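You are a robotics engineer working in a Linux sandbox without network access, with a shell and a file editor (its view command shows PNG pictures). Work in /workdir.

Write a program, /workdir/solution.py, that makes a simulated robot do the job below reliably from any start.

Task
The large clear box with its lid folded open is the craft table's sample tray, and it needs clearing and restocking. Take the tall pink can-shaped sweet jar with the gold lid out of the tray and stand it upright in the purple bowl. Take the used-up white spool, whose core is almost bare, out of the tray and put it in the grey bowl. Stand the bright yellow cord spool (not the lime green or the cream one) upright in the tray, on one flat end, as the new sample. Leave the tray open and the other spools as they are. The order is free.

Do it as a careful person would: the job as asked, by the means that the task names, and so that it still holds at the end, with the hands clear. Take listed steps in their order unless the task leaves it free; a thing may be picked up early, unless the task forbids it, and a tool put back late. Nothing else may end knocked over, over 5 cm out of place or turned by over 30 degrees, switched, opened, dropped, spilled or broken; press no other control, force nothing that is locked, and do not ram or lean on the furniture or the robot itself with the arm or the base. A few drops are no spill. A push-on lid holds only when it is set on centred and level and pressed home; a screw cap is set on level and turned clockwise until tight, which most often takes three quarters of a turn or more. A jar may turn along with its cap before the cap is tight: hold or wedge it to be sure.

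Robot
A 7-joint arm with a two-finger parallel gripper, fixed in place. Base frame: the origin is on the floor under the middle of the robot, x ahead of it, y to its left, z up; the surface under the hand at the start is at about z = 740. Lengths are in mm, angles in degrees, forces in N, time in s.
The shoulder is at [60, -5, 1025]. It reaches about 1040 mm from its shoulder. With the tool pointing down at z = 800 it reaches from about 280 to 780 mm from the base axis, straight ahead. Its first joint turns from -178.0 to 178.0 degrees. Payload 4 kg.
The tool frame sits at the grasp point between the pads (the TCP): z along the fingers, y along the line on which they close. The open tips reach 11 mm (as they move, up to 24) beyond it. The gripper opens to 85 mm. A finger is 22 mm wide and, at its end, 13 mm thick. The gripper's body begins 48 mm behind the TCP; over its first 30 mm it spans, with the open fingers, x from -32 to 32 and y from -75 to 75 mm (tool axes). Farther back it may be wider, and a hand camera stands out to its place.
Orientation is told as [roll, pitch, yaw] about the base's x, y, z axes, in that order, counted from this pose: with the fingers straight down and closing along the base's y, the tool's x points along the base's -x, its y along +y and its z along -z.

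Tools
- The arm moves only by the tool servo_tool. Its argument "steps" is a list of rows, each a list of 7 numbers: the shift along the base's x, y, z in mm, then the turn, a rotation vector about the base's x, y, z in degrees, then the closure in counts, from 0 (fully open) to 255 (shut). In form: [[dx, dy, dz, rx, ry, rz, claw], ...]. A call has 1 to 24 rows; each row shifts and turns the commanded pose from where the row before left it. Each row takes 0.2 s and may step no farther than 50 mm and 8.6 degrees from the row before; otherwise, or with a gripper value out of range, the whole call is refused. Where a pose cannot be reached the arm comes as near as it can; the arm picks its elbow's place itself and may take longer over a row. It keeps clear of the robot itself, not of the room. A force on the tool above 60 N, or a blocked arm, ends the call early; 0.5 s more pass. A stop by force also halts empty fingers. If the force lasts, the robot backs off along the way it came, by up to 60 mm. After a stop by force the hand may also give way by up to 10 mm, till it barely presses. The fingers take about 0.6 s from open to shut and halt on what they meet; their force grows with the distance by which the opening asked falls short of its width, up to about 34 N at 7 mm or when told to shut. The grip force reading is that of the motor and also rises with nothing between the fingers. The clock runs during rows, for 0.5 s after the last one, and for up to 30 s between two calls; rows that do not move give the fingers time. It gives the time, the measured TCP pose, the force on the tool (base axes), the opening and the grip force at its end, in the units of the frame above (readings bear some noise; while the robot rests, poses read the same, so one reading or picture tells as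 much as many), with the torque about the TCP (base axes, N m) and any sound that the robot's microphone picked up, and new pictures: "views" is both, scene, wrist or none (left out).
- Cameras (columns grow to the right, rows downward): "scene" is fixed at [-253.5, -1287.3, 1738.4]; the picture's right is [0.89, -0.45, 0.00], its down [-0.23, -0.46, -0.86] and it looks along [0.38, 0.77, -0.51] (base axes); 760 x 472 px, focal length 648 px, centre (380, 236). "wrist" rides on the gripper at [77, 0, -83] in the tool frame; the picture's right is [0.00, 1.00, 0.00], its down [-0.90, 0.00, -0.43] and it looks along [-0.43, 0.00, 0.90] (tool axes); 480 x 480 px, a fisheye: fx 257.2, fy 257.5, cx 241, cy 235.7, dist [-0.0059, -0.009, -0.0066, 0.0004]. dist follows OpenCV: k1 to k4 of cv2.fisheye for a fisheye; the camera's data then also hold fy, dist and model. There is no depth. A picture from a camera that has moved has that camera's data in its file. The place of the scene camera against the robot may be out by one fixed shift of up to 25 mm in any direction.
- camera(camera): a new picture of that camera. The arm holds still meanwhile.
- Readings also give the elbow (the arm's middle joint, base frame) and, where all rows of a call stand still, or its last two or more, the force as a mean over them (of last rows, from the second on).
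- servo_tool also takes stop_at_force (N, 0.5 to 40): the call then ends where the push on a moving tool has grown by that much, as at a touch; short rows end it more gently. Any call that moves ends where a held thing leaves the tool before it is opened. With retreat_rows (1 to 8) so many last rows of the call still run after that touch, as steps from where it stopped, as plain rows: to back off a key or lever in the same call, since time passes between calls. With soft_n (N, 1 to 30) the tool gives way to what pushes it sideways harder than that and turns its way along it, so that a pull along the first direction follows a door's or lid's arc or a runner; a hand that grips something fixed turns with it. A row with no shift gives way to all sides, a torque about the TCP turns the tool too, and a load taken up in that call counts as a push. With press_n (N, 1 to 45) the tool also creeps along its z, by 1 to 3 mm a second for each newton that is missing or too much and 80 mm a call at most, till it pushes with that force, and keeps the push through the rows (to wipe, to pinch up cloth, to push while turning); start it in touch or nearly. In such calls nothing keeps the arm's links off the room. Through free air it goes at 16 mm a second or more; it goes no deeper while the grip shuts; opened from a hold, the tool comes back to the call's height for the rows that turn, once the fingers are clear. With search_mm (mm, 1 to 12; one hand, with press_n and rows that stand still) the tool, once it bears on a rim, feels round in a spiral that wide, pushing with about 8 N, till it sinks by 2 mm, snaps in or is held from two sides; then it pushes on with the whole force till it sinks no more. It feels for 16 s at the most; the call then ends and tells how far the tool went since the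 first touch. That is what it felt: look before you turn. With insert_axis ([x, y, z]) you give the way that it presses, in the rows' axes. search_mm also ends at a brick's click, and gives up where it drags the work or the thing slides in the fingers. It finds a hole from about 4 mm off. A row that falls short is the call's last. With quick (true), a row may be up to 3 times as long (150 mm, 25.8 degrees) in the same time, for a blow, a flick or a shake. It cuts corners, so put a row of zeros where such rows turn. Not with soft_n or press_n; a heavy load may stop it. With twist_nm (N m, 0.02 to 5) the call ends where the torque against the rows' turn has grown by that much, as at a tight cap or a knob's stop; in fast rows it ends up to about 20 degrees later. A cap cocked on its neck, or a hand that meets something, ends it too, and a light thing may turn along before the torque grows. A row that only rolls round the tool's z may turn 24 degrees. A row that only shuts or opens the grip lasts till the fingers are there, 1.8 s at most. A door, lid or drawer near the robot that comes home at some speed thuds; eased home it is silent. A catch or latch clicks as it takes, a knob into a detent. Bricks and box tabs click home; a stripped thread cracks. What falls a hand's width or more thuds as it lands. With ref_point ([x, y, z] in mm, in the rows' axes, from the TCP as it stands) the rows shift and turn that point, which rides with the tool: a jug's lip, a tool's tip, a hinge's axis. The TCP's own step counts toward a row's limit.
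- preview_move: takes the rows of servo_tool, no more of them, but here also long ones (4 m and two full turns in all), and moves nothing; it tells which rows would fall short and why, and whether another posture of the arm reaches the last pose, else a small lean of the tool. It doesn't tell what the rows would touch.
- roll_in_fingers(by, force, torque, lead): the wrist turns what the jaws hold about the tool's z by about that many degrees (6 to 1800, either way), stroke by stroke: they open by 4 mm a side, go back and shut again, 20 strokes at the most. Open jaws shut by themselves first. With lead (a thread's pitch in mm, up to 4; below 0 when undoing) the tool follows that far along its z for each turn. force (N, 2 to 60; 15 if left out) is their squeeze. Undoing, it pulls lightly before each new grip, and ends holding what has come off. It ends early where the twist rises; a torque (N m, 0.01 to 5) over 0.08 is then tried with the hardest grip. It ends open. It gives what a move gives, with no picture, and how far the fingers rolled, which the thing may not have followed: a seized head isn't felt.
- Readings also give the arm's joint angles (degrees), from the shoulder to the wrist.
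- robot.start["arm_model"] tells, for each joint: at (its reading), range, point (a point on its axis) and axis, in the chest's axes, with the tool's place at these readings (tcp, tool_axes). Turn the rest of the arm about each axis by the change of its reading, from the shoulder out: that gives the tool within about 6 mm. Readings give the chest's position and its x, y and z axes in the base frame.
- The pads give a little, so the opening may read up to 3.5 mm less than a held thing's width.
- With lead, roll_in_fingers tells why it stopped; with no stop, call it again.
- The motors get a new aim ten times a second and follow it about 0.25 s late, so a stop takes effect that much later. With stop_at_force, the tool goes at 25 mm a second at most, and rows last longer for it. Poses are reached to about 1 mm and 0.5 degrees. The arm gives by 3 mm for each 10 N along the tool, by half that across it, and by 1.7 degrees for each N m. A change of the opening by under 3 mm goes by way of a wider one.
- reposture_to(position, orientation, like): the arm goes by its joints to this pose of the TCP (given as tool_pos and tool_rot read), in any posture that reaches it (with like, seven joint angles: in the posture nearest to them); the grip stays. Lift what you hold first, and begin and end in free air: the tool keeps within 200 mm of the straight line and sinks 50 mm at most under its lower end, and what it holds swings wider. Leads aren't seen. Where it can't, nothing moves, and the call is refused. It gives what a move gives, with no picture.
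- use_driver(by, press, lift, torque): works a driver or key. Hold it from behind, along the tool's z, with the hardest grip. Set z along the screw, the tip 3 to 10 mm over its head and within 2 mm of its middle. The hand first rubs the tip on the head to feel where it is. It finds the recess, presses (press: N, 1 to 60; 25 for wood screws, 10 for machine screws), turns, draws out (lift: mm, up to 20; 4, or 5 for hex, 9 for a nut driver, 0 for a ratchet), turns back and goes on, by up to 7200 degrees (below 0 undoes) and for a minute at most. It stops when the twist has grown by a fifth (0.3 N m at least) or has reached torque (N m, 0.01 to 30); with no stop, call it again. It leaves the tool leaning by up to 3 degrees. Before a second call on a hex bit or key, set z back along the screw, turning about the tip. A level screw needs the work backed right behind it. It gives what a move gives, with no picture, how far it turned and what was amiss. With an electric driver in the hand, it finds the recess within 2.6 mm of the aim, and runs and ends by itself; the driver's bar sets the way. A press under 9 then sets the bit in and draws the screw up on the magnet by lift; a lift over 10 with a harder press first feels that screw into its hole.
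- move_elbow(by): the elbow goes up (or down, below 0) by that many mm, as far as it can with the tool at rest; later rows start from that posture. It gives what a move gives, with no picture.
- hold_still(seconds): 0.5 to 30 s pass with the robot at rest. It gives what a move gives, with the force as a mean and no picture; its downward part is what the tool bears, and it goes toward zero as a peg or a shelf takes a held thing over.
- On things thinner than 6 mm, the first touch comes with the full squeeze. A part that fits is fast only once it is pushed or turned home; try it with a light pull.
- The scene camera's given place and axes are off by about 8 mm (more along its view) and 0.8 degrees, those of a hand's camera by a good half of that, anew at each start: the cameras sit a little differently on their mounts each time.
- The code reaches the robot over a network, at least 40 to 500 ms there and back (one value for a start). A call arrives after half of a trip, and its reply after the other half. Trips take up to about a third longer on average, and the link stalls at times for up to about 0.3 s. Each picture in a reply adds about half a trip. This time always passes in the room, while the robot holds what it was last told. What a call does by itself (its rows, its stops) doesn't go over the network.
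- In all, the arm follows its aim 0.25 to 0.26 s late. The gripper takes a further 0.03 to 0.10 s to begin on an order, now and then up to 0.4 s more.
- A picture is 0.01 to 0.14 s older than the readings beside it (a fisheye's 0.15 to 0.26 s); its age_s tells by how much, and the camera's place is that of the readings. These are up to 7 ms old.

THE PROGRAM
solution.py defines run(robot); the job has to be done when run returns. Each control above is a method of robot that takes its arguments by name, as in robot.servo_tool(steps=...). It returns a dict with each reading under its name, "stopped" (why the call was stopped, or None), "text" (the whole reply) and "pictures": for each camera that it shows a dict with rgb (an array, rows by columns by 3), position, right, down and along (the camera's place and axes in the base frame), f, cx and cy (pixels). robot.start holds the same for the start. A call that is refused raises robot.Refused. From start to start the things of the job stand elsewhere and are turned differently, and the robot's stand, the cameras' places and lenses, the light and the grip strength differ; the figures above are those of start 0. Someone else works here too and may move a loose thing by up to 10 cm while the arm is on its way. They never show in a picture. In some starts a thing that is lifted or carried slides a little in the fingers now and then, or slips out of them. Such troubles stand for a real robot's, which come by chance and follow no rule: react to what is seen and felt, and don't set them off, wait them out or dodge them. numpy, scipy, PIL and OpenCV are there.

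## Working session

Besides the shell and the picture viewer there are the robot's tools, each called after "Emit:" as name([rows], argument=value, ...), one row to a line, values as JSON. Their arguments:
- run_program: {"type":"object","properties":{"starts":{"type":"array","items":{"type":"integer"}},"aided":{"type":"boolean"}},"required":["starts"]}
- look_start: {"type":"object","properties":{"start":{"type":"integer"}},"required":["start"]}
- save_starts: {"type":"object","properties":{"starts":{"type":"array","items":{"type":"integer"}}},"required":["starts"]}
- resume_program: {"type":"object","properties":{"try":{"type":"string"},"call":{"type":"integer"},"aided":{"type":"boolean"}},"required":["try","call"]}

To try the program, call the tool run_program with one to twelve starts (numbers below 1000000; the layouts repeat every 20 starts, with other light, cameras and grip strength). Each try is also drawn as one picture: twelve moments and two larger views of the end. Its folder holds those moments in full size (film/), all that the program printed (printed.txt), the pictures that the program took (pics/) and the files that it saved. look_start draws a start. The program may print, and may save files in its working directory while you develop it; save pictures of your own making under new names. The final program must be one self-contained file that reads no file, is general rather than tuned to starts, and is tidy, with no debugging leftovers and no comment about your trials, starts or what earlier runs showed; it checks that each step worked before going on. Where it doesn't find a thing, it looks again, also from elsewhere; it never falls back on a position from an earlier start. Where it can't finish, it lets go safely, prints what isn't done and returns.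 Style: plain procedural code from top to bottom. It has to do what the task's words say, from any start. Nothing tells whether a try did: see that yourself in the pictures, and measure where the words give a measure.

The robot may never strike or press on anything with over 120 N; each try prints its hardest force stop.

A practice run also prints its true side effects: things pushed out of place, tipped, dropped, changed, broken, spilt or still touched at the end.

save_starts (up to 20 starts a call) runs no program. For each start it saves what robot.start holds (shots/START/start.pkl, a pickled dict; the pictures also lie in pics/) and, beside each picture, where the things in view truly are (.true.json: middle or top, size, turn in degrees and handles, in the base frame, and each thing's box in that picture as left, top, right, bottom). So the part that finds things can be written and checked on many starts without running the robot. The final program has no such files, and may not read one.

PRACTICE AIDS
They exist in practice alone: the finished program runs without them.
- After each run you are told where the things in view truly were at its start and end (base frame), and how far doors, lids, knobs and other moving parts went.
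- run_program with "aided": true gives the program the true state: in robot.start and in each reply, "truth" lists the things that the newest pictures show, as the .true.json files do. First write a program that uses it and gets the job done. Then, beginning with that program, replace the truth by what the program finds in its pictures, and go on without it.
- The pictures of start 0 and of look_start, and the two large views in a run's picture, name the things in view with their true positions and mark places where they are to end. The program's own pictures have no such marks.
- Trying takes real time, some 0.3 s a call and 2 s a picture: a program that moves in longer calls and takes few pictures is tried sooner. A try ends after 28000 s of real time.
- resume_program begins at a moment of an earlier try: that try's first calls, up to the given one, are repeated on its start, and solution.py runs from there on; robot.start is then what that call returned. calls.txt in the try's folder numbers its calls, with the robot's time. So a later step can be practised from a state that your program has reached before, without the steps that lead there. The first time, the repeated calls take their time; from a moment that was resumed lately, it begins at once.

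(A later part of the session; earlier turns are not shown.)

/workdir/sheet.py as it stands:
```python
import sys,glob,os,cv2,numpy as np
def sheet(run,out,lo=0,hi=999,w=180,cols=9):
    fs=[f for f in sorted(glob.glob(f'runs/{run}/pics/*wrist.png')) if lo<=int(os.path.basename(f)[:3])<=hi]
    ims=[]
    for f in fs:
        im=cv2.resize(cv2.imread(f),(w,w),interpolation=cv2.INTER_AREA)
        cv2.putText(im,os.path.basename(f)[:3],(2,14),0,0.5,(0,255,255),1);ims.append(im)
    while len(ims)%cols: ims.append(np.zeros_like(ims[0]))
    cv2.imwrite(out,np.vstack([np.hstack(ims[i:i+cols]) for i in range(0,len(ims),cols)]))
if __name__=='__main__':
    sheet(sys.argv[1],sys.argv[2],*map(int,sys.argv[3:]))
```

View /workdir/v/a.png

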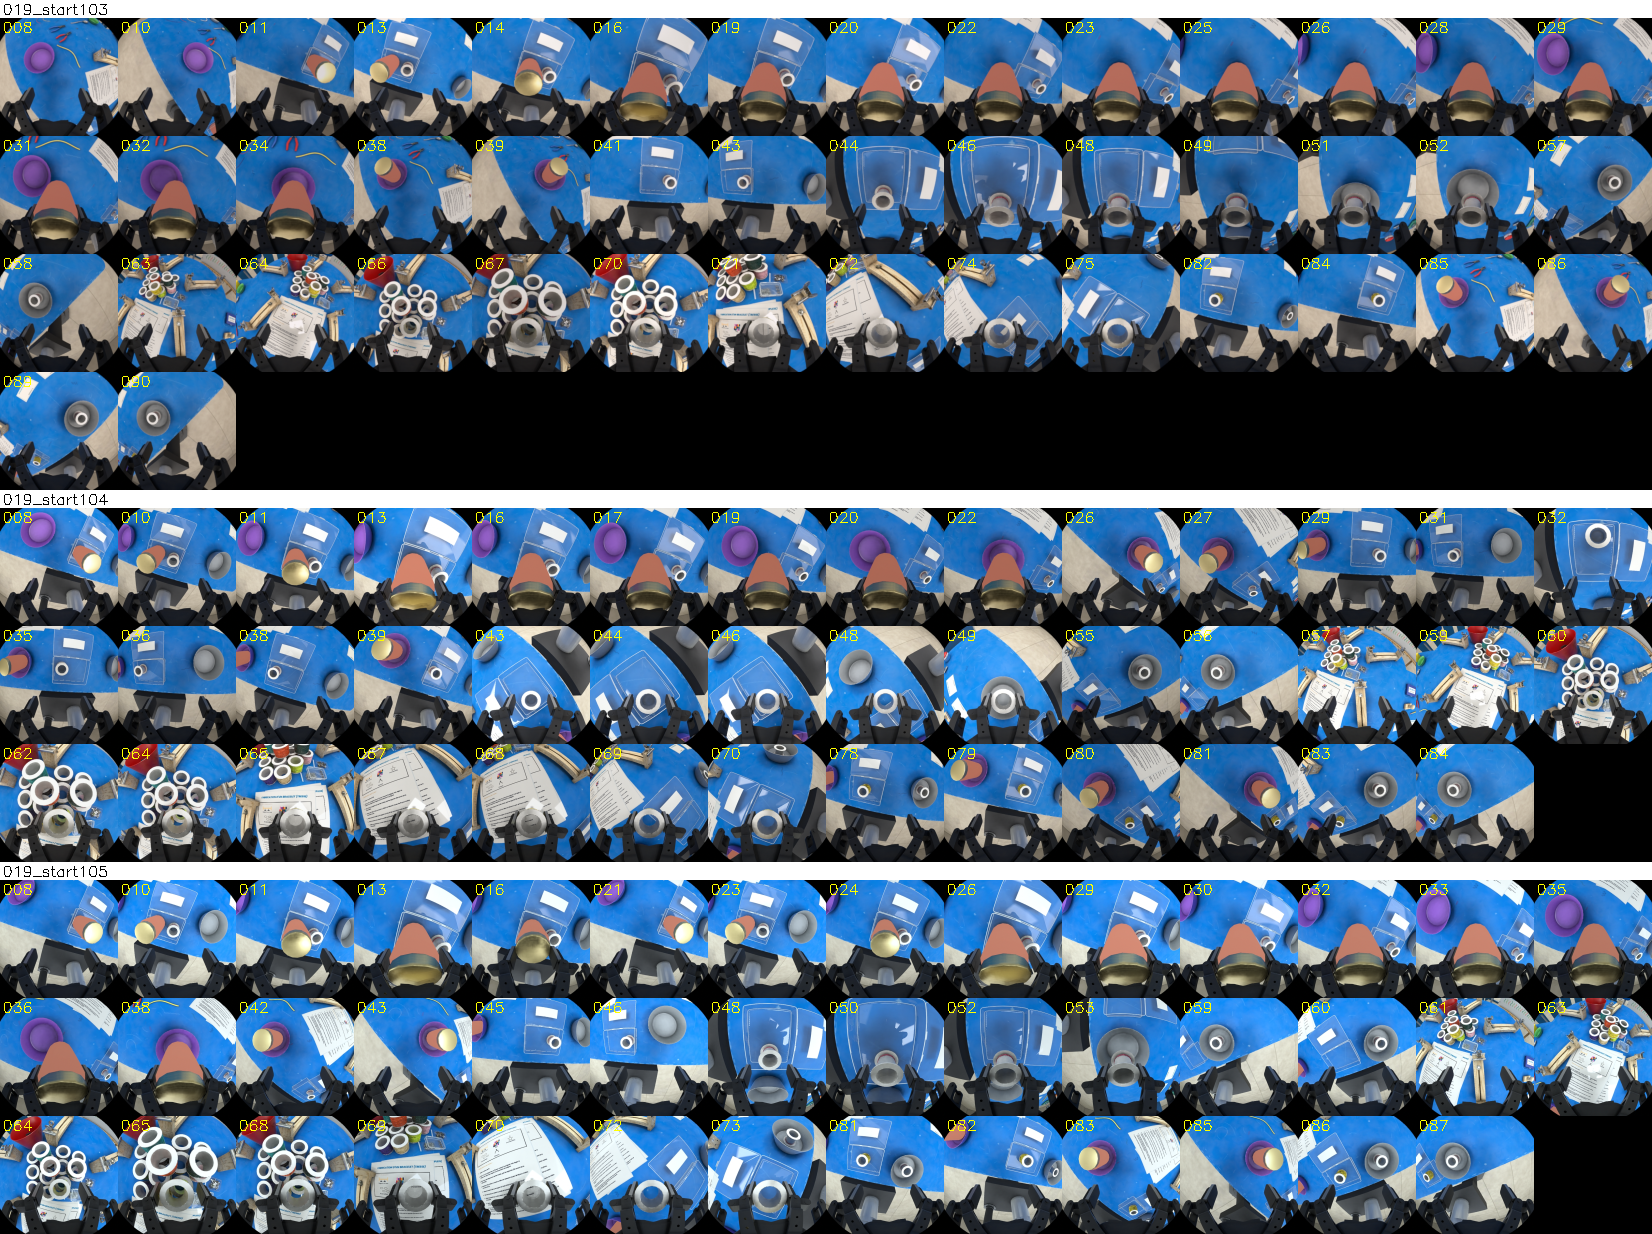

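View /workdir/v/b.png

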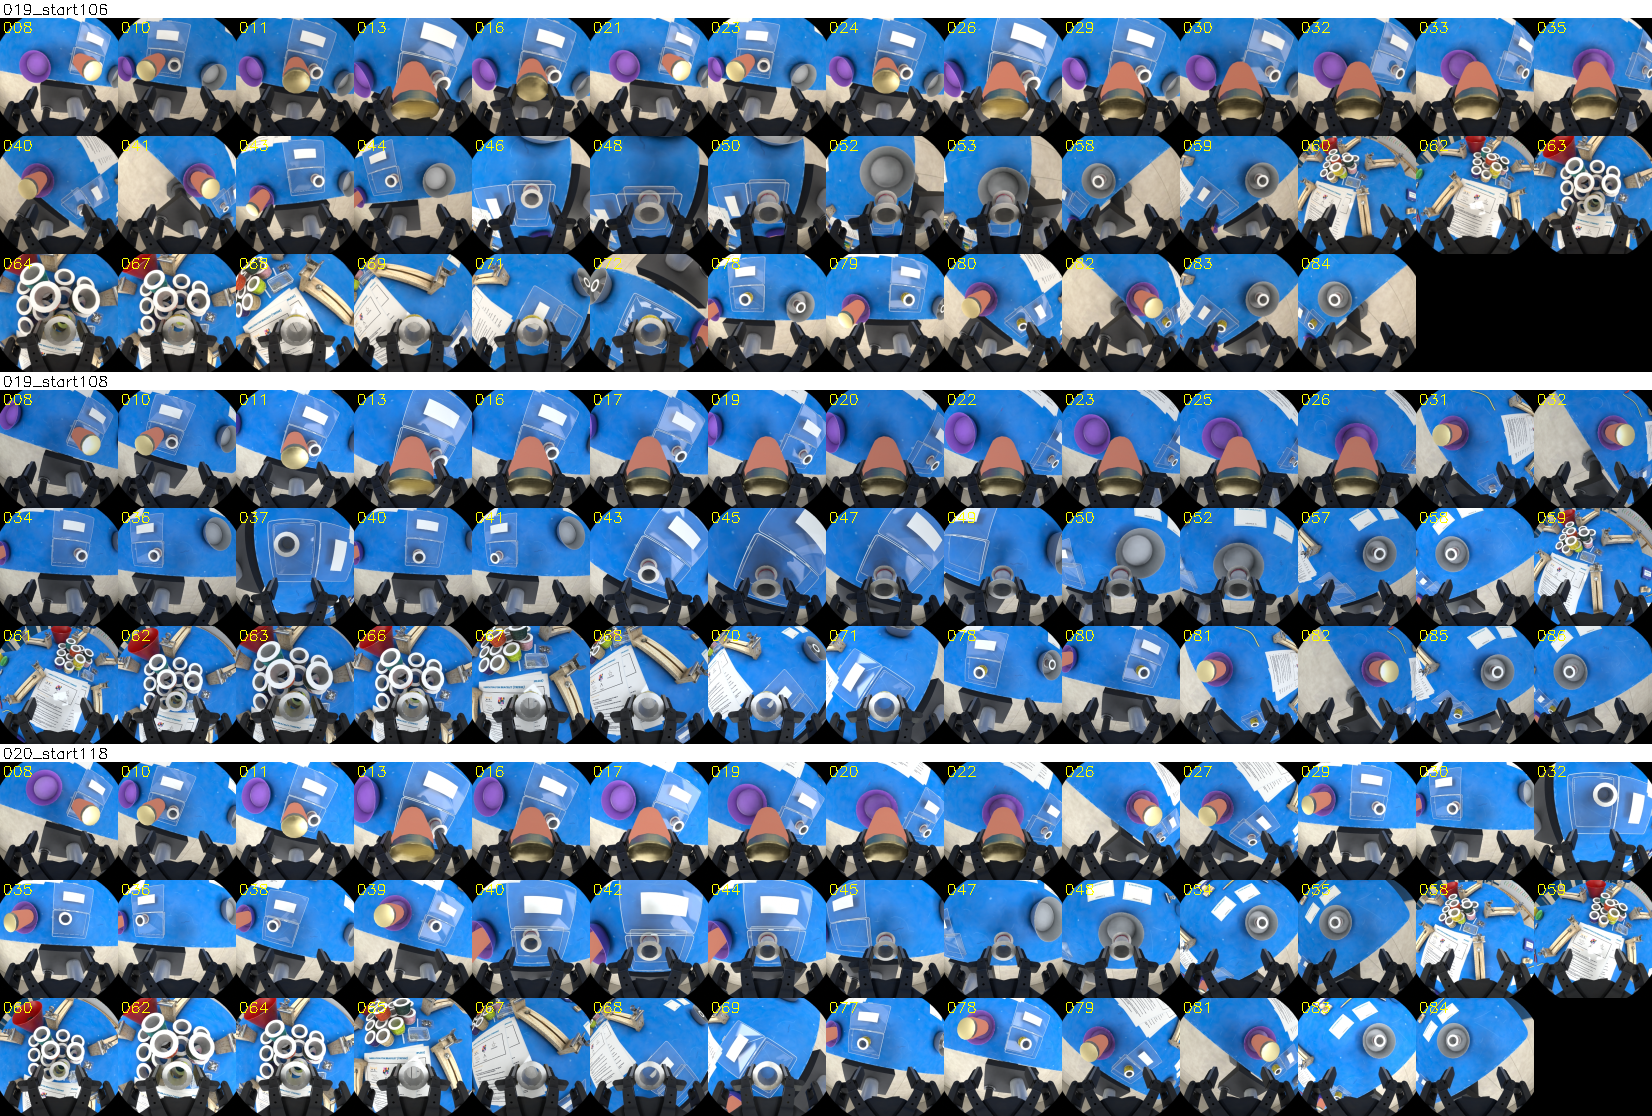

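Emit:
run_program(starts=[220,221,222,223,224,225,226,227,228,229,230,231])

```text
start 220: the program ran to its end; ended at 464 s after 108 calls; force stops 0; side effects: kit bowl was pushed out of place; picture: runs/021_start220/film.png
truly, at the start (base frame, mm): sealed fruit drop jar middle [320.0, 93.0, 807.0], turned -90.0 degrees; kit bowl middle [387.0, 242.0, 765.0], turned -16.0 degrees; used-up cord spool middle [320.0, 17.0, 765.0], turned -90.0 degrees; slop bowl middle [400.0, -343.0, 770.0], turned 71.0 degrees; cord spool middle [882.0, 165.0, 808.0], turned -90.0 degrees; card box middle [320.0, 60.0, 758.0], turned -90.0 degrees; second jig outer clip lever middle [595.0, -10.0, 829.0], turned to -2.0 degrees (shut -2.0, open 24.0); letter clip middle [612.0, -5.0, 839.0], turned 15.0 degrees; card box lid middle [432.0, 60.0, 783.0], turned to 170.0 degrees (shut 0.0, open 170.0); workshop card middle [600.0, -260.0, 740.0], turned -85.0 degrees; bracelet jig middle [696.0, 18.0, 784.0], turned 15.0 degrees
truly, at the end (base frame, mm): sealed fruit drop jar middle [509.0, 340.0, 809.0], turned -100.0 degrees; kit bowl middle [510.0, 340.0, 766.0], turned 7.0 degrees; used-up cord spool middle [402.0, -342.0, 767.0], turned -102.0 degrees; slop bowl middle [400.0, -343.0, 770.0], turned 71.0 degrees; cord spool middle [323.0, 55.0, 765.0], turned -152.0 degrees; card box middle [321.0, 55.0, 758.0], turned -91.0 degrees; workshop card middle [585.0, -400.0, 740.0], turned -97.0 degrees; spare clip lever middle [591.0, -528.0, 752.0], turned to -35.0 degrees (shut -35.0, open 24.0); workshop card middle [600.0, -260.0, 740.0], turned -85.0 degrees; letter clip middle [597.0, -539.0, 762.0], turned -65.0 degrees; dial middle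 [560.0, -620.0, 788.0], turned to 0.0 degrees (shut 0.0, open 355.0); session timer middle [560.0, -620.0, 757.0], turned -90.0 degrees; pencil middle [690.0, -410.0, 744.0], turned -82.0 degrees
truly, parts that move: second jig outer clip lever turns from -2 (shut) to 24 (open) degrees: -2 at the start, -2 to -2 on the way, -2 at the end; card box lid turns from 0 (shut) to 170 (open) degrees: 170 at the start, 170 to 170 on the way, 170 at the end; second jig sliding post slides from 0 (shut) to 140 (open) mm: 0 at the start, 0 to 0 on the way, 0 at the end; second jig inner clip lever turns from -2 (shut) to 24 (open) degrees: -2 at the start, -2 to -2 on the way, -2 at the end; second jig wing nut turns from 0 (shut) to 180 (open) degrees: 0 at the start, 0 to 0 on the way, 0 at the end; first jig outer clip lever turns from -2 (shut) to 24 (open) degrees: -2 at the start, -2 to -2 on the way, -2 at the end; first jig sliding post slides from 0 (shut) to 140 (open) mm: 0 at the start, 0 to 0 on the way, 0 at the end; red pliers arm turns from 0 (shut) to 10 (open) degrees: -0 at the start, -0 to -0 on the way, -0 at the end
Done: the tray is cleared and restocked.

start 221: the program ran to its end; ended at 253 s after 58 calls; force stops 0; side effects: none; picture: runs/021_start221/film.png
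truly, at the start (base frame, mm): sealed fruit drop jar middle [320.0, 43.0, 807.0], turned -90.0 degrees; kit bowl middle [375.0, 335.0, 765.0], turned 80.0 degrees; used-up cord spool middle [320.0, -33.0, 765.0], turned -90.0 degrees; slop bowl middle [455.0, -350.0, 770.0], turned 96.0 degrees; cord spool middle [882.0, 115.0, 808.0], turned -90.0 degrees; card box middle [320.0, 10.0, 758.0], turned -90.0 degrees; second jig outer clip lever middle [595.0, -60.0, 829.0], turned to -2.0 degrees (shut -2.0, open 24.0); letter clip middle [612.0, -55.0, 839.0], turned 15.0 degrees; card box lid middle [431.0, 10.0, 783.0], turned to 170.0 degrees (shut 0.0, open 170.0); workshop card middle [600.0, -310.0, 740.0], turned -85.0 degrees
truly, at the end (base frame, mm): sealed fruit drop jar middle [375.0, 336.0, 809.0], turned -87.0 degrees; kit bowl middle [375.0, 335.0, 765.0], turned 80.0 degrees; used-up cord spool middle [455.0, -350.0, 767.0], turned -90.0 degrees; slop bowl middle [455.0, -350.0, 770.0], turned 96.0 degrees; cord spool middle [320.0, 11.0, 765.0], turned 24.0 degrees; card box middle [320.0, 10.0, 758.0], turned -90.0 degrees; workshop card middle [585.0, -450.0, 740.0], turned -97.0 degrees; workshop card middle [600.0, -310.0, 740.0], turned -85.0 degrees; spare clip lever middle [591.0, -578.0, 752.0], turned to -35.0 degrees (shut -35.0, open 24.0); letter clip middle [597.0, -589.0, 762.0], turned -65.0 degrees; dial middle [560.0, -670.0, 788.0], turned to 0.0 degrees (shut 0.0, open 355.0); pencil middle [690.0, -460.0, 744.0], turned -82.0 degrees; session timer middle [560.0, -670.0, 757.0], turned -90.0 degrees; second jig outer clip lever middle [595.0, -60.0, 829.0], turned to -2.0 degrees (shut -2.0, open 24.0); card box lid middle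 [432.0, 10.0, 783.0], turned to 170.0 degrees (shut 0.0, open 170.0); rubber stamp middle [730.0, -320.0, 775.0], turned -84.0 degrees
truly, parts that move: second jig outer clip lever turns from -2 (shut) to 24 (open) degrees: -2 at the start, -2 to -2 on the way, -2 at the end; card box lid turns from 0 (shut) to 170 (open) degrees: 170 at the start, 170 to 170 on the way, 170 at the end; second jig sliding post slides from 0 (shut) to 140 (open) mm: 0 at the start, 0 to 0 on the way, 0 at the end; second jig inner clip lever turns from -2 (shut) to 24 (open) degrees: -2 at the start, -2 to -2 on the way, -2 at the end; second jig wing nut turns from 0 (shut) to 180 (open) degrees: 0 at the start, 0 to 0 on the way, 0 at the end; first jig outer clip lever turns from -2 (shut) to 24 (open) degrees: -2 at the start, -2 to -2 on the way, -2 at the end; first jig sliding post slides from 0 (shut) to 140 (open) mm: 0 at the start, 0 to 0 on the way, 0 at the end; first jig inner clip lever turns from -2 (shut) to 24 (open) degrees: -2 at the start, -2 to -2 on the way, -2 at the end
Done: the tray is cleared and restocked.

start 222: the program ran to its end; ended at 328 s after 72 calls; force stops 0; side effects: none; picture: runs/021_start222/film.png
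truly, at the start (base frame, mm): sealed fruit drop jar middle [320.0, 93.0, 807.0], turned -90.0 degrees; kit bowl middle [393.0, 454.0, 765.0], turned -16.0 degrees; used-up cord spool middle [320.0, 17.0, 765.0], turned -90.0 degrees; slop bowl middle [271.0, -229.0, 770.0], turned -87.0 degrees; cord spool middle [882.0, 165.0, 808.0], turned -90.0 degrees; card box middle [320.0, 60.0, 758.0], turned -90.0 degrees; orange braided sample middle [533.0, 511.0, 742.0]; first jig outer clip lever middle [641.0, 440.0, 829.0], turned to -2.0 degrees (shut -2.0, open 24.0); card box lid middle [432.0, 60.0, 783.0], turned to 170.0 degrees (shut 0.0, open 170.0)
truly, at the end (base frame, mm): sealed fruit drop jar middle [395.0, 455.0, 809.0], turned -90.0 degrees; kit bowl middle [393.0, 454.0, 765.0], turned -16.0 degrees; used-up cord spool middle [270.0, -227.0, 767.0], turned -90.0 degrees; slop bowl middle [271.0, -229.0, 770.0], turned -87.0 degrees; cord spool middle [319.0, 61.0, 765.0], turned -150.0 degrees; card box middle [320.0, 60.0, 758.0], turned -90.0 degrees; card box lid middle [432.0, 60.0, 783.0], turned to 170.0 degrees (shut 0.0, open 170.0)
truly, parts that move: first jig outer clip lever turns from -2 (shut) to 24 (open) degrees: -2 at the start, -2 to -2 on the way, -2 at the end; card box lid turns from 0 (shut) to 170 (open) degrees: 170 at the start, 170 to 170 on the way, 170 at the end; second jig outer clip lever turns from -2 (shut) to 24 (open) degrees: -2 at the start, -2 to -2 on the way, -2 at the end; second jig sliding post slides from 0 (shut) to 140 (open) mm: 0 at the start, 0 to 0 on the way, 0 at the end; second jig inner clip lever turns from -2 (shut) to 24 (open) degrees: -2 at the start, -2 to -2 on the way, -2 at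 the end; second jig wing nut turns from 0 (shut) to 180 (open) degrees: 0 at the start, 0 to 0 on the way, 0 at the end; first jig sliding post slides from 0 (shut) to 140 (open) mm: 0 at the start, 0 to 0 on the way, 0 at the end; red pliers arm turns from 0 (shut) to 10 (open) degrees: -0 at the start, -0 to -0 on the way, -0 at the end
Done: the tray is cleared and restocked.

start 223: the program ran to its end; ended at 302 s after 70 calls; force stops 0; side effects: none; picture: runs/021_start223/film.png
truly, at the start (base frame, mm): sealed fruit drop jar middle [320.0, 93.0, 807.0], turned -90.0 degrees; kit bowl middle [395.0, 560.0, 765.0], turned -107.0 degrees; used-up cord spool middle [320.0, 17.0, 765.0], turned -90.0 degrees; slop bowl middle [331.0, -315.0, 770.0], turned 100.0 degrees; cord spool middle [882.0, 165.0, 808.0], turned -90.0 degrees; card box middle [320.0, 60.0, 758.0], turned -90.0 degrees; second jig outer clip lever middle [595.0, -10.0, 829.0], turned to -2.0 degrees (shut -2.0, open 24.0); letter clip middle [612.0, -5.0, 839.0], turned 15.0 degrees; card box lid middle [432.0, 60.0, 783.0], turned to 170.0 degrees (shut 0.0, open 170.0); workshop card middle [600.0, -260.0, 740.0], turned -85.0 degrees
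truly, at the end (base frame, mm): sealed fruit drop jar middle [395.0, 560.0, 809.0], turned -86.0 degrees; kit bowl middle [395.0, 560.0, 765.0], turned -107.0 degrees; used-up cord spool middle [331.0, -315.0, 767.0], turned -122.0 degrees; slop bowl middle [331.0, -315.0, 770.0], turned 100.0 degrees; cord spool middle [321.0, 62.0, 765.0], turned -151.0 degrees; card box middle [320.0, 60.0, 758.0], turned -90.0 degrees; workshop card middle [585.0, -400.0, 740.0], turned -97.0 degrees; workshop card middle [600.0, -260.0, 740.0], turned -85.0 degrees; spare clip lever middle [591.0, -528.0, 752.0], turned to -35.0 degrees (shut -35.0, open 24.0); dial middle [560.0, -620.0, 788.0], turned to 0.0 degrees (shut 0.0, open 355.0); letter clip middle [597.0, -539.0, 762.0], turned -65.0 degrees
truly, parts that move: second jig outer clip lever turns from -2 (shut) to 24 (open) degrees: -2 at the start, -2 to -2 on the way, -2 at the end; card box lid turns from 0 (shut) to 170 (open) degrees: 170 at the start, 170 to 170 on the way, 170 at the end; second jig sliding post slides from 0 (shut) to 140 (open) mm: 0 at the start, 0 to 0 on the way, 0 at the end; second jig inner clip lever turns from -2 (shut) to 24 (open) degrees: -2 at the start, -2 to -2 on the way, -2 at the end; second jig wing nut turns from 0 (shut) to 180 (open) degrees: 0 at the start, 0 to 0 on the way, 0 at the end; first jig outer clip lever turns from -2 (shut) to 24 (open) degrees: -2 at the start, -2 to -2 on the way, -2 at the end; red pliers arm turns from 0 (shut) to 10 (open) degrees: -0 at the start, -0 to -0 on the way, -0 at the end; blue pliers arm turns from 0 (shut) to 10 (open) degrees: -0 at the start, -0 to -0 on the way, -0 at the end
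Done: the tray is cleared and restocked.

start 224: the program ran to its end; ended at 278 s after 62 calls; force stops 0; side effects: none; picture: runs/021_start224/film.png
truly, at the start (base frame, mm): sealed fruit drop jar middle [320.0, 93.0, 807.0], turned -90.0 degrees; kit bowl middle [357.0, 293.0, 765.0], turned 173.0 degrees; used-up cord spool middle [320.0, 17.0, 765.0], turned -90.0 degrees; slop bowl middle [378.0, -194.0, 770.0], turned 45.0 degrees; cord spool middle [882.0, 165.0, 808.0], turned -90.0 degrees; card box middle [320.0, 60.0, 758.0], turned -90.0 degrees; second jig outer clip lever middle [595.0, -10.0, 829.0], turned to -2.0 degrees (shut -2.0, open 24.0); letter clip middle [612.0, -5.0, 839.0], turned 15.0 degrees; card box lid middle [432.0, 60.0, 783.0], turned to 170.0 degrees (shut 0.0, open 170.0); workshop card middle [600.0, -260.0, 740.0], turned -85.0 degrees; workshop card middle [585.0, -400.0, 740.0], turned -97.0 degrees
truly, at the end (base frame, mm): sealed fruit drop jar middle [355.0, 292.0, 809.0], turned -90.0 degrees; kit bowl middle [357.0, 293.0, 765.0], turned 173.0 degrees; used-up cord spool middle [379.0, -193.0, 767.0], turned -92.0 degrees; slop bowl middle [378.0, -194.0, 770.0], turned 45.0 degrees; cord spool middle [321.0, 59.0, 765.0], turned -147.0 degrees; card box middle [320.0, 60.0, 758.0], turned -90.0 degrees; workshop card middle [600.0, -260.0, 740.0], turned -85.0 degrees; workshop card middle [585.0, -400.0, 740.0], turned -97.0 degrees; card box lid middle [432.0, 60.0, 783.0], turned to 170.0 degrees (shut 0.0, open 170.0); second jig outer clip lever middle [595.0, -10.0, 829.0], turned to -2.0 degrees (shut -2.0, open 24.0); letter clip middle [612.0, -5.0, 839.0], turned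 15.0 degrees; spare clip lever middle [591.0, -528.0, 752.0], turned to -35.0 degrees (shut -35.0, open 24.0); letter clip middle [597.0, -539.0, 762.0], turned -65.0 degrees
truly, parts that move: second jig outer clip lever turns from -2 (shut) to 24 (open) degrees: -2 at the start, -2 to -2 on the way, -2 at the end; card box lid turns from 0 (shut) to 170 (open) degrees: 170 at the start, 170 to 170 on the way, 170 at the end; second jig sliding post slides from 0 (shut) to 140 (open) mm: 0 at the start, 0 to 0 on the way, 0 at the end; second jig inner clip lever turns from -2 (shut) to 24 (open) degrees: -2 at the start, -2 to -2 on the way, -2 at the end; second jig wing nut turns from 0 (shut) to 180 (open) degrees: 0 at the start, 0 to 0 on the way, 0 at the end; first jig outer clip lever turns from -2 (shut) to 24 (open) degrees: -2 at the start, -2 to -2 on the way, -2 at the end; first jig sliding post slides from 0 (shut) to 140 (open) mm: 0 at the start, 0 to 0 on the way, 0 at the end; red pliers arm turns from 0 (shut) to 10 (open) degrees: -0 at the start, -0 to -0 on the way, -0 at the end
Done: the tray is cleared and restocked.

start 225: the program ran to its end; ended at 253 s after 55 calls; force stops 0; side effects: none; picture: runs/021_start225/film.png
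truly, at the start (base frame, mm): sealed fruit drop jar middle [320.0, 93.0, 807.0], turned -90.0 degrees; kit bowl middle [389.0, 385.0, 765.0], turned -163.0 degrees; used-up cord spool middle [320.0, 17.0, 765.0], turned -90.0 degrees; slop bowl middle [397.0, -132.0, 770.0], turned -100.0 degrees; cord spool middle [882.0, 165.0, 808.0], turned -90.0 degrees; card box middle [320.0, 60.0, 758.0], turned -90.0 degrees; second jig outer clip lever middle [595.0, -10.0, 829.0], turned to -2.0 degrees (shut -2.0, open 24.0); letter clip middle [612.0, -5.0, 839.0], turned 15.0 degrees; card box lid middle [432.0, 60.0, 783.0], turned to 170.0 degrees (shut 0.0, open 170.0); bracelet jig middle [696.0, 18.0, 784.0], turned 15.0 degrees; workshop card middle [600.0, -260.0, 740.0], turned -85.0 degrees
truly, at the end (base frame, mm): sealed fruit drop jar middle [388.0, 385.0, 809.0], turned -90.0 degrees; kit bowl middle [389.0, 385.0, 765.0], turned -163.0 degrees; used-up cord spool middle [397.0, -131.0, 767.0], turned -90.0 degrees; slop bowl middle [397.0, -132.0, 770.0], turned -100.0 degrees; cord spool middle [321.0, 59.0, 765.0], turned -156.0 degrees; card box middle [320.0, 60.0, 758.0], turned -90.0 degrees; card box lid middle [432.0, 60.0, 783.0], turned to 170.0 degrees (shut 0.0, open 170.0); workshop card middle [600.0, -260.0, 740.0], turned -85.0 degrees; second jig outer clip lever middle [595.0, -10.0, 829.0], turned to -2.0 degrees (shut -2.0, open 24.0); letter clip middle [612.0, -5.0, 839.0], turned 15.0 degrees; workshop card middle [585.0, -400.0, 740.0], turned -97.0 degrees; rubber stamp middle [730.0, -270.0, 775.0], turned -84.0 degrees; bracelet jig middle [696.0, 18.0, 784.0], turned 15.0 degrees; pencil middle [690.0, -410.0, 744.0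], turned -82.0 degrees
truly, parts that move: second jig outer clip lever turns from -2 (shut) to 24 (open) degrees: -2 at the start, -2 to -2 on the way, -2 at the end; card box lid turns from 0 (shut) to 170 (open) degrees: 170 at the start, 170 to 170 on the way, 170 at the end; second jig sliding post slides from 0 (shut) to 140 (open) mm: 0 at the start, 0 to 0 on the way, 0 at the end; second jig inner clip lever turns from -2 (shut) to 24 (open) degrees: -2 at the start, -2 to -2 on the way, -2 at the end; second jig wing nut turns from 0 (shut) to 180 (open) degrees: 0 at the start, 0 to 0 on the way, 0 at the end; first jig outer clip lever turns from -2 (shut) to 24 (open) degrees: -2 at the start, -2 to -2 on the way, -2 at the end; first jig sliding post slides from 0 (shut) to 140 (open) mm: 0 at the start, 0 to 0 on the way, 0 at the end; red pliers arm turns from 0 (shut) to 10 (open) degrees: -0 at the start, -0 to -0 on the way, -0 at the end
Done: the tray is cleared and restocked.

start 226: the program ran to its end; ended at 322 s after 69 calls; force stops 0; side effects: none; picture: runs/021_start226/film.png
truly, at the start (base frame, mm): sealed fruit drop jar middle [320.0, 43.0, 807.0], turned -90.0 degrees; kit bowl middle [271.0, 233.0, 765.0], turned 102.0 degrees; used-up cord spool middle [320.0, -33.0, 765.0], turned -90.0 degrees; slop bowl middle [299.0, -223.0, 770.0], turned -16.0 degrees; cord spool middle [882.0, 115.0, 808.0], turned -90.0 degrees; card box middle [320.0, 10.0, 758.0], turned -90.0 degrees; second jig outer clip lever middle [595.0, -60.0, 829.0], turned to -2.0 degrees (shut -2.0, open 24.0); letter clip middle [612.0, -55.0, 839.0], turned 15.0 degrees; card box lid middle [431.0, 10.0, 783.0], turned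 to 170.0 degrees (shut 0.0, open 170.0); bracelet jig middle [696.0, -32.0, 784.0], turned 15.0 degrees; second jig sliding post middle [727.0, -23.0, 784.0], slid to 0.0 (shut 0.0, open 140.0); second jig inner clip lever middle [781.0, -9.0, 829.0], turned to -2.0 degrees (shut -2.0, open 24.0); letter clip middle [798.0, -5.0, 839.0], turned 15.0 degrees; workshop card middle [600.0, -310.0, 740.0], turned -85.0 degrees; complex bracelet instruction sheet middle [670.0, 148.0, 740.0]; simple bracelet instruction sheet middle [670.0, 151.0, 740.0]
truly, at the end (base frame, mm): sealed fruit drop jar middle [270.0, 234.0, 809.0], turned -79.0 degrees; kit bowl middle [271.0, 233.0, 765.0], turned 102.0 degrees; used-up cord spool middle [299.0, -222.0, 767.0], turned -101.0 degrees; slop bowl middle [299.0, -223.0, 770.0], turned -16.0 degrees; cord spool middle [322.0, 11.0, 765.0], turned 106.0 degrees; card box middle [320.0, 12.0, 758.0], turned -90.0 degrees; card box lid middle [432.0, 11.0, 783.0], turned to 170.0 degrees (shut 0.0, open 170.0); workshop card middle [600.0, -310.0, 740.0], turned -85.0 degrees; second jig outer clip lever middle [595.0, -60.0, 829.0], turned to -2.0 degrees (shut -2.0, open 24.0)
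truly, parts that move: second jig outer clip lever turns from -2 (shut) to 24 (open) degrees: -2 at the start, -2 to -2 on the way, -2 at the end; card box lid turns from 0 (shut) to 170 (open) degrees: 170 at the start, 170 to 170 on the way, 170 at the end; second jig sliding post slides from 0 (shut) to 140 (open) mm: 0 at the start, 0 to 0 on the way, 0 at the end; second jig inner clip lever turns from -2 (shut) to 24 (open) degrees: -2 at the start, -2 to -2 on the way, -2 at the end; second jig wing nut turns from 0 (shut) to 180 (open) degrees: 0 at the start, 0 to 0 on the way, 0 at the end; first jig outer clip lever turns from -2 (shut) to 24 (open) degrees: -2 at the start, -2 to -2 on the way, -2 at the end; first jig sliding post slides from 0 (shut) to 140 (open) mm: 0 at the start, 0 to 0 on the way, 0 at the end; first jig inner clip lever turns from -2 (shut) to 24 (open) degrees: -2 at the start, -2 to -2 on the way, -2 at the end
Done: the tray is cleared and restocked.

start 227: the program ran to its end; ended at 275 s after 62 calls; force stops 0; side effects: none; picture: runs/021_start227/film.png
truly, at the start (base frame, mm): sealed fruit drop jar middle [320.0, 93.0, 807.0], turned -90.0 degrees; kit bowl middle [389.0, 486.0, 765.0], turned 129.0 degrees; used-up cord spool middle [320.0, 17.0, 765.0], turned -90.0 degrees; slop bowl middle [414.0, -269.0, 770.0], turned 77.0 degrees; cord spool middle [882.0, 165.0, 808.0], turned -90.0 degrees; card box middle [320.0, 60.0, 758.0], turned -90.0 degrees; card box lid middle [432.0, 60.0, 783.0], turned to 170.0 degrees (shut 0.0, open 170.0); second jig outer clip lever middle [595.0, -10.0, 829.0], turned to -2.0 degrees (shut -2.0, open 24.0); letter clip middle [612.0, -5.0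, 839.0], turned 15.0 degrees; bracelet jig middle [696.0, 18.0, 784.0], turned 15.0 degrees; second jig sliding post middle [727.0, 27.0, 784.0], slid to 0.0 (shut 0.0, open 140.0); second jig inner clip lever middle [781.0, 41.0, 829.0], turned to -2.0 degrees (shut -2.0, open 24.0); complex bracelet instruction sheet middle [670.0, 198.0, 740.0]; simple bracelet instruction sheet middle [670.0, 201.0, 740.0]; letter clip middle [798.0, 45.0, 839.0], turned 15.0 degrees
truly, at the end (base frame, mm): sealed fruit drop jar middle [388.0, 484.0, 809.0], turned -90.0 degrees; kit bowl middle [389.0, 486.0, 765.0], turned 129.0 degrees; used-up cord spool middle [414.0, -269.0, 767.0], turned -90.0 degrees; slop bowl middle [414.0, -269.0, 770.0], turned 77.0 degrees; cord spool middle [320.0, 60.0, 765.0], turned -147.0 degrees; card box middle [320.0, 60.0, 758.0], turned -90.0 degrees; workshop card middle [585.0, -400.0, 740.0], turned -97.0 degrees; workshop card middle [600.0, -260.0, 740.0], turned -85.0 degrees; spare clip lever middle [591.0, -528.0, 752.0], turned to -35.0 degrees (shut -35.0, open 24.0); letter clip middle [597.0, -539.0, 762.0], turned -65.0 degrees; dial middle [560.0, -620.0, 788.0], turned to 0.0 degrees (shut 0.0, open 355.0); session timer middle [560.0, -620.0, 757.0], turned -90.0 degrees; pencil middle [690.0, -410.0, 744.0], turned -82.0 degrees; second jig outer clip lever middle [595.0, -10.0, 829.0], turned to -2.0 degrees (shut -2.0, open 24.0); card box lid middle [432.0, 60.0, 783.0], turned to 170.0 degrees (shut 0.0, open 170.0); letter clip middle [612.0, -5.0, 839.0], turned 15.0 degrees
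truly, parts that move: card box lid turns from 0 (shut) to 170 (open) degrees: 170 at the start, 170 to 170 on the way, 170 at the end; second jig outer clip lever turns from -2 (shut) to 24 (open) degrees: -2 at the start, -2 to -2 on the way, -2 at the end; second jig sliding post slides from 0 (shut) to 140 (open) mm: 0 at the start, 0 to 0 on the way, 0 at the end; second jig inner clip lever turns from -2 (shut) to 24 (open) degrees: -2 at the start, -2 to -2 on the way, -2 at the end; second jig wing nut turns from 0 (shut) to 180 (open) degrees: 0 at the start, 0 to 0 on the way, 0 at the end; first jig outer clip lever turns from -2 (shut) to 24 (open) degrees: -2 at the start, -2 to -2 on the way, -2 at the end; first jig sliding post slides from 0 (shut) to 140 (open) mm: 0 at the start, 0 to 0 on the way, 0 at the end; red pliers arm turns from 0 (shut) to 10 (open) degrees: -0 at the start, -0 to -0 on the way, -0 at the end
Done: the tray is cleared and restocked.

start 228: the program ran to its end; ended at 281 s after 58 calls; force stops 0; side effects: none; picture: runs/021_start228/film.png
truly, at the start (base frame, mm): sealed fruit drop jar middle [320.0, 93.0, 807.0], turned -90.0 degrees; kit bowl middle [324.0, 434.0, 765.0], turned 22.0 degrees; used-up cord spool middle [320.0, 17.0, 765.0], turned -90.0 degrees; slop bowl middle [439.0, -234.0, 770.0], turned -35.0 degrees; cord spool middle [882.0, 165.0, 808.0], turned -90.0 degrees; card box middle [320.0, 60.0, 758.0], turned -90.0 degrees; card box lid middle [432.0, 60.0, 783.0], turned to 170.0 degrees (shut 0.0, open 170.0)
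truly, at the end (base frame, mm): sealed fruit drop jar middle [325.0, 436.0, 809.0], turned -90.0 degrees; kit bowl middle [324.0, 434.0, 765.0], turned 22.0 degrees; used-up cord spool middle [439.0, -236.0, 767.0], turned -90.0 degrees; slop bowl middle [439.0, -234.0, 770.0], turned -35.0 degrees; cord spool middle [319.0, 61.0, 765.0], turned -163.0 degrees; card box middle [320.0, 60.0, 758.0], turned -90.0 degrees; workshop card middle [600.0, -260.0, 740.0], turned -85.0 degrees; workshop card middle [585.0, -400.0, 740.0], turned -97.0 degrees; spare clip lever middle [591.0, -528.0, 752.0], turned to -35.0 degrees (shut -35.0, open 24.0); letter clip middle [597.0, -539.0, 762.0], turned -65.0 degrees; second jig outer clip lever middle [595.0, -10.0, 829.0], turned to -2.0 degrees (shut -2.0, open 24.0); pencil middle [690.0, -410.0, 744.0], turned -82.0 degrees; letter clip middle [612.0, -5.0, 839.0], turned 15.0 degrees; card box lid middle [432.0, 60.0, 783.0], turned to 170.0 degrees (shut 0.0, open 170.0); dial middle [560.0, -620.0, 788.0], turned to 0.0 degrees (shut 0.0, open 355.0); rubber stamp middle [730.0, -270.0, 775.0], turned -84.0 degrees
truly, parts that move: card box lid turns from 0 (shut) to 170 (open) degrees: 170 at the start, 170 to 170 on the way, 170 at the end; second jig outer clip lever turns from -2 (shut) to 24 (open) degrees: -2 at the start, -2 to -2 on the way, -2 at the end; second jig sliding post slides from 0 (shut) to 140 (open) mm: 0 at the start, 0 to 0 on the way, 0 at the end; second jig inner clip lever turns from -2 (shut) to 24 (open) degrees: -2 at the start, -2 to -2 on the way, -2 at the end; second jig wing nut turns from 0 (shut) to 180 (open) degrees: 0 at the start, 0 to 0 on the way, 0 at the end; first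 jig outer clip lever turns from -2 (shut) to 24 (open) degrees: -2 at the start, -2 to -2 on the way, -2 at the end; first jig sliding post slides from 0 (shut) to 140 (open) mm: 0 at the start, 0 to 0 on the way, 0 at the end; red pliers arm turns from 0 (shut) to 10 (open) degrees: -0 at the start, -0 to -0 on the way, -0 at the end
Done: the tray is cleared and restocked.

start 229: the program ran to its end; ended at 331 s after 70 calls; force stops 0; side effects: sheet was pushed out of place; sheet was pushed out of place; picture: runs/021_start229/film.png
truly, at the start (base frame, mm): sealed fruit drop jar middle [320.0, 93.0, 807.0], turned -90.0 degrees; kit bowl middle [264.0, 307.0, 765.0], turned 18.0 degrees; used-up cord spool middle [320.0, 17.0, 765.0], turned -90.0 degrees; slop bowl middle [259.0, -287.0, 770.0], turned -102.0 degrees; cord spool middle [882.0, 165.0, 808.0], turned -90.0 degrees; card box middle [320.0, 60.0, 758.0], turned -90.0 degrees; card box lid middle [431.0, 60.0, 783.0], turned to 170.0 degrees (shut 0.0, open 170.0); second jig outer clip lever middle [595.0, -10.0, 829.0], turned to -2.0 degrees (shut -2.0, open 24.0); letter clip middle [612.0, -5.0, 839.0], turned 15.0 degrees; bracelet jig middle [696.0, 19.0, 784.0], turned 15.0 degrees; second jig sliding post middle [727.0, 27.0, 784.0], slid to 0.0 (shut 0.0, open 140.0); complex bracelet instruction sheet middle [670.0, 198.0, 740.0]; simple bracelet instruction sheet middle [670.0, 201.0, 740.0]; second jig inner clip lever middle [781.0, 41.0, 829.0], turned to -2.0 degrees (shut -2.0, open 24.0); braid bracelet instruction sheet middle [673.0, 254.0, 741.0]; letter clip middle [798.0, 45.0, 839.0], turned 15.0 degrees
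truly, at the end (base frame, mm): sealed fruit drop jar middle [264.0, 307.0, 809.0], turned -90.0 degrees; kit bowl middle [264.0, 307.0, 765.0], turned 18.0 degrees; used-up cord spool middle [259.0, -288.0, 767.0], turned -98.0 degrees; slop bowl middle [259.0, -287.0, 770.0], turned -102.0 degrees; cord spool middle [320.0, 59.0, 765.0], turned -104.0 degrees; card box middle [320.0, 60.0, 758.0], turned -90.0 degrees
truly, parts that move: card box lid turns from 0 (shut) to 170 (open) degrees: 170 at the start, 170 to 170 on the way, 170 at the end; second jig outer clip lever turns from -2 (shut) to 24 (open) degrees: -2 at the start, -2 to -2 on the way, -2 at the end; second jig sliding post slides from 0 (shut) to 140 (open) mm: 0 at the start, 0 to 0 on the way, 0 at the end; second jig inner clip lever turns from -2 (shut) to 24 (open) degrees: -2 at the start, -2 to -2 on the way, -2 at the end; second jig wing nut turns from 0 (shut) to 180 (open) degrees: 0 at the start, 0 to 0 on the way, 0 at the end; first jig outer clip lever turns from -2 (shut) to 24 (open) degrees: -2 at the start, -2 to -2 on the way, -2 at the end; first jig sliding post slides from 0 (shut) to 140 (open) mm: 0 at the start, 0 to 0 on the way, 0 at the end; red pliers arm turns from 0 (shut) to 10 (open) degrees: -0 at the start, -0 to -0 on the way, -0 at the end
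Done: the tray is cleared and restocked.

start 230: the program ran to its end; ended at 250 s after 54 calls; force stops 0; side effects: none; picture: runs/021_start230/film.png
truly, at the start (base frame, mm): sealed fruit drop jar middle [320.0, 143.0, 807.0], turned -90.0 degrees; kit bowl middle [387.0, 332.0, 765.0], turned 177.0 degrees; used-up cord spool middle [320.0, 67.0, 765.0], turned -90.0 degrees; slop bowl middle [441.0, -161.0, 770.0], turned 45.0 degrees; cord spool middle [882.0, 215.0, 808.0], turned -90.0 degrees; card box middle [320.0, 110.0, 758.0], turned -90.0 degrees; second jig outer clip lever middle [595.0, 40.0, 829.0], turned to -2.0 degrees (shut -2.0, open 24.0); letter clip middle [612.0, 45.0, 839.0], turned 15.0 degrees; card box lid middle [432.0, 110.0, 783.0], turned to 170.0 degrees (shut 0.0, open 170.0); bracelet jig middle [697.0, 68.0, 784.0], turned 15.0 degrees; workshop card middle [600.0, -210.0, 740.0], turned -85.0 degrees; second jig sliding post middle [727.0, 77.0, 784.0], slid to 0.0 (shut 0.0, open 140.0); second jig inner clip lever middle [781.0, 91.0, 829.0], turned to -2.0 degrees (shut -2.0, open 24.0)
truly, at the end (base frame, mm): sealed fruit drop jar middle [387.0, 331.0, 809.0], turned -90.0 degrees; kit bowl middle [387.0, 332.0, 765.0], turned 177.0 degrees; used-up cord spool middle [441.0, -161.0, 767.0], turned -90.0 degrees; slop bowl middle [441.0, -161.0, 770.0], turned 45.0 degrees; cord spool middle [319.0, 112.0, 765.0], turned -140.0 degrees; card box middle [320.0, 110.0, 758.0], turned -90.0 degrees; workshop card middle [600.0, -210.0, 740.0], turned -85.0 degrees; workshop card middle [585.0, -350.0, 740.0], turned -97.0 degrees; second jig outer clip lever middle [595.0, 40.0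, 829.0], turned to -2.0 degrees (shut -2.0, open 24.0); spare clip lever middle [591.0, -478.0, 752.0], turned to -35.0 degrees (shut -35.0, open 24.0); letter clip middle [612.0, 45.0, 839.0], turned 15.0 degrees; letter clip middle [597.0, -489.0, 762.0], turned -65.0 degrees; pencil middle [690.0, -360.0, 744.0], turned -82.0 degrees; rubber stamp middle [730.0, -220.0, 775.0], turned -84.0 degrees; card box lid middle [432.0, 110.0, 783.0], turned to 170.0 degrees (shut 0.0, open 170.0); dial middle [560.0, -570.0, 788.0], turned to 0.0 degrees (shut 0.0, open 355.0)
truly, parts that move: second jig outer clip lever turns from -2 (shut) to 24 (open) degrees: -2 at the start, -2 to -2 on the way, -2 at the end; card box lid turns from 0 (shut) to 170 (open) degrees: 170 at the start, 170 to 170 on the way, 170 at the end; second jig sliding post slides from 0 (shut) to 140 (open) mm: 0 at the start, 0 to 0 on the way, 0 at the end; second jig inner clip lever turns from -2 (shut) to 24 (open) degrees: -2 at the start, -2 to -2 on the way, -2 at the end; spare clip lever turns from -35 (shut) to 24 (open) degrees: -35 at the start, -35 to -35 on the way, -35 at the end; second jig wing nut turns from 0 (shut) to 180 (open) degrees: 0 at the start, 0 to 0 on the way, 0 at the end; first jig outer clip lever turns from -2 (shut) to 24 (open) degrees: -2 at the start, -2 to -2 on the way, -2 at the end; first jig inner clip lever turns from -2 (shut) to 24 (open) degrees: -2 at the start, -2 to -2 on the way, -2 at the end
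Done: the tray is cleared and restocked.

start 231: the program ran to its end; ended at 273 s after 58 calls; force stops 0; side effects: none; picture: runs/021_start231/film.png
truly, at the start (base frame, mm): sealed fruit drop jar middle [320.0, 93.0, 807.0], turned -90.0 degrees; kit bowl middle [298.0, 319.0, 765.0], turned 111.0 degrees; used-up cord spool middle [320.0, 17.0, 765.0], turned -90.0 degrees; slop bowl middle [437.0, -402.0, 770.0], turned 133.0 degrees; cord spool middle [882.0, 165.0, 808.0], turned -90.0 degrees; card box middle [320.0, 60.0, 758.0], turned -90.0 degrees; card box lid middle [432.0, 60.0, 783.0], turned to 170.0 degrees (shut 0.0, open 170.0); second jig outer clip lever middle [595.0, -10.0, 829.0], turned to -2.0 degrees (shut -2.0, open 24.0); letter clip middle [612.0, -5.0, 839.0], turned 15.0 degrees; first jig outer clip lever middle [641.0, 440.0, 829.0], turned to -2.0 degrees (shut -2.0, open 24.0); letter clip middle [656.0, 430.0, 839.0], turned -34.0 degrees; complex bracelet instruction sheet middle [670.0, 198.0, 740.0]; simple bracelet instruction sheet middle [670.0, 201.0, 740.0]; braid bracelet instruction sheet middle [673.0, 254.0, 741.0]
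truly, at the end (base frame, mm): sealed fruit drop jar middle [297.0, 317.0, 809.0], turned -90.0 degrees; kit bowl middle [298.0, 319.0, 765.0], turned 111.0 degrees; used-up cord spool middle [438.0, -402.0, 767.0], turned -90.0 degrees; slop bowl middle [437.0, -402.0, 770.0], turned 133.0 degrees; cord spool middle [319.0, 57.0, 765.0], turned -157.0 degrees; card box middle [320.0, 60.0, 758.0], turned -90.0 degrees; workshop card middle [585.0, -400.0, 740.0], turned -97.0 degrees; spare clip lever middle [591.0, -528.0, 752.0], turned to -35.0 degrees (shut -35.0, open 24.0); dial middle [560.0, -620.0, 788.0], turned to 0.0 degrees (shut 0.0, open 355.0); letter clip middle [597.0, -539.0, 762.0], turned -65.0 degrees; session timer middle [560.0, -620.0, 757.0], turned -90.0 degrees; workshop card middle [600.0, -260.0, 740.0], turned -85.0 degrees; pencil middle [690.0, -410.0, 744.0], turned -82.0 degrees
truly, parts that move: card box lid turns from 0 (shut) to 170 (open) degrees: 170 at the start, 170 to 170 on the way, 170 at the end; second jig outer clip lever turns from -2 (shut) to 24 (open) degrees: -2 at the start, -2 to -2 on the way, -2 at the end; first jig outer clip lever turns from -2 (shut) to 24 (open) degrees: -2 at the start, -2 to -2 on the way, -2 at the end; second jig sliding post slides from 0 (shut) to 140 (open) mm: 0 at the start, 0 to 0 on the way, 0 at the end; second jig inner clip lever turns from -2 (shut) to 24 (open) degrees: -2 at the start, -2 to -2 on the way, -2 at the end; second jig wing nut turns from 0 (shut) to 180 (open) degrees: 0 at the start, 0 to 0 on the way, 0 at the end; first jig sliding post slides from 0 (shut) to 140 (open) mm: 0 at the start, 0 to 0 on the way, 0 at the end; red pliers arm turns from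 0 (shut) to 10 (open) degrees: -0 at the start, -0 to -0 on the way, -0 at the end
Done: the tray is cleared and restocked.
```

```bash
cd /workdir && python3 sheet.py 021_start220 v/a.png 8 90 170 9; python3 sheet.py 021_start229 v/b.png 52 999 200 8
```

```text
(no output)
```

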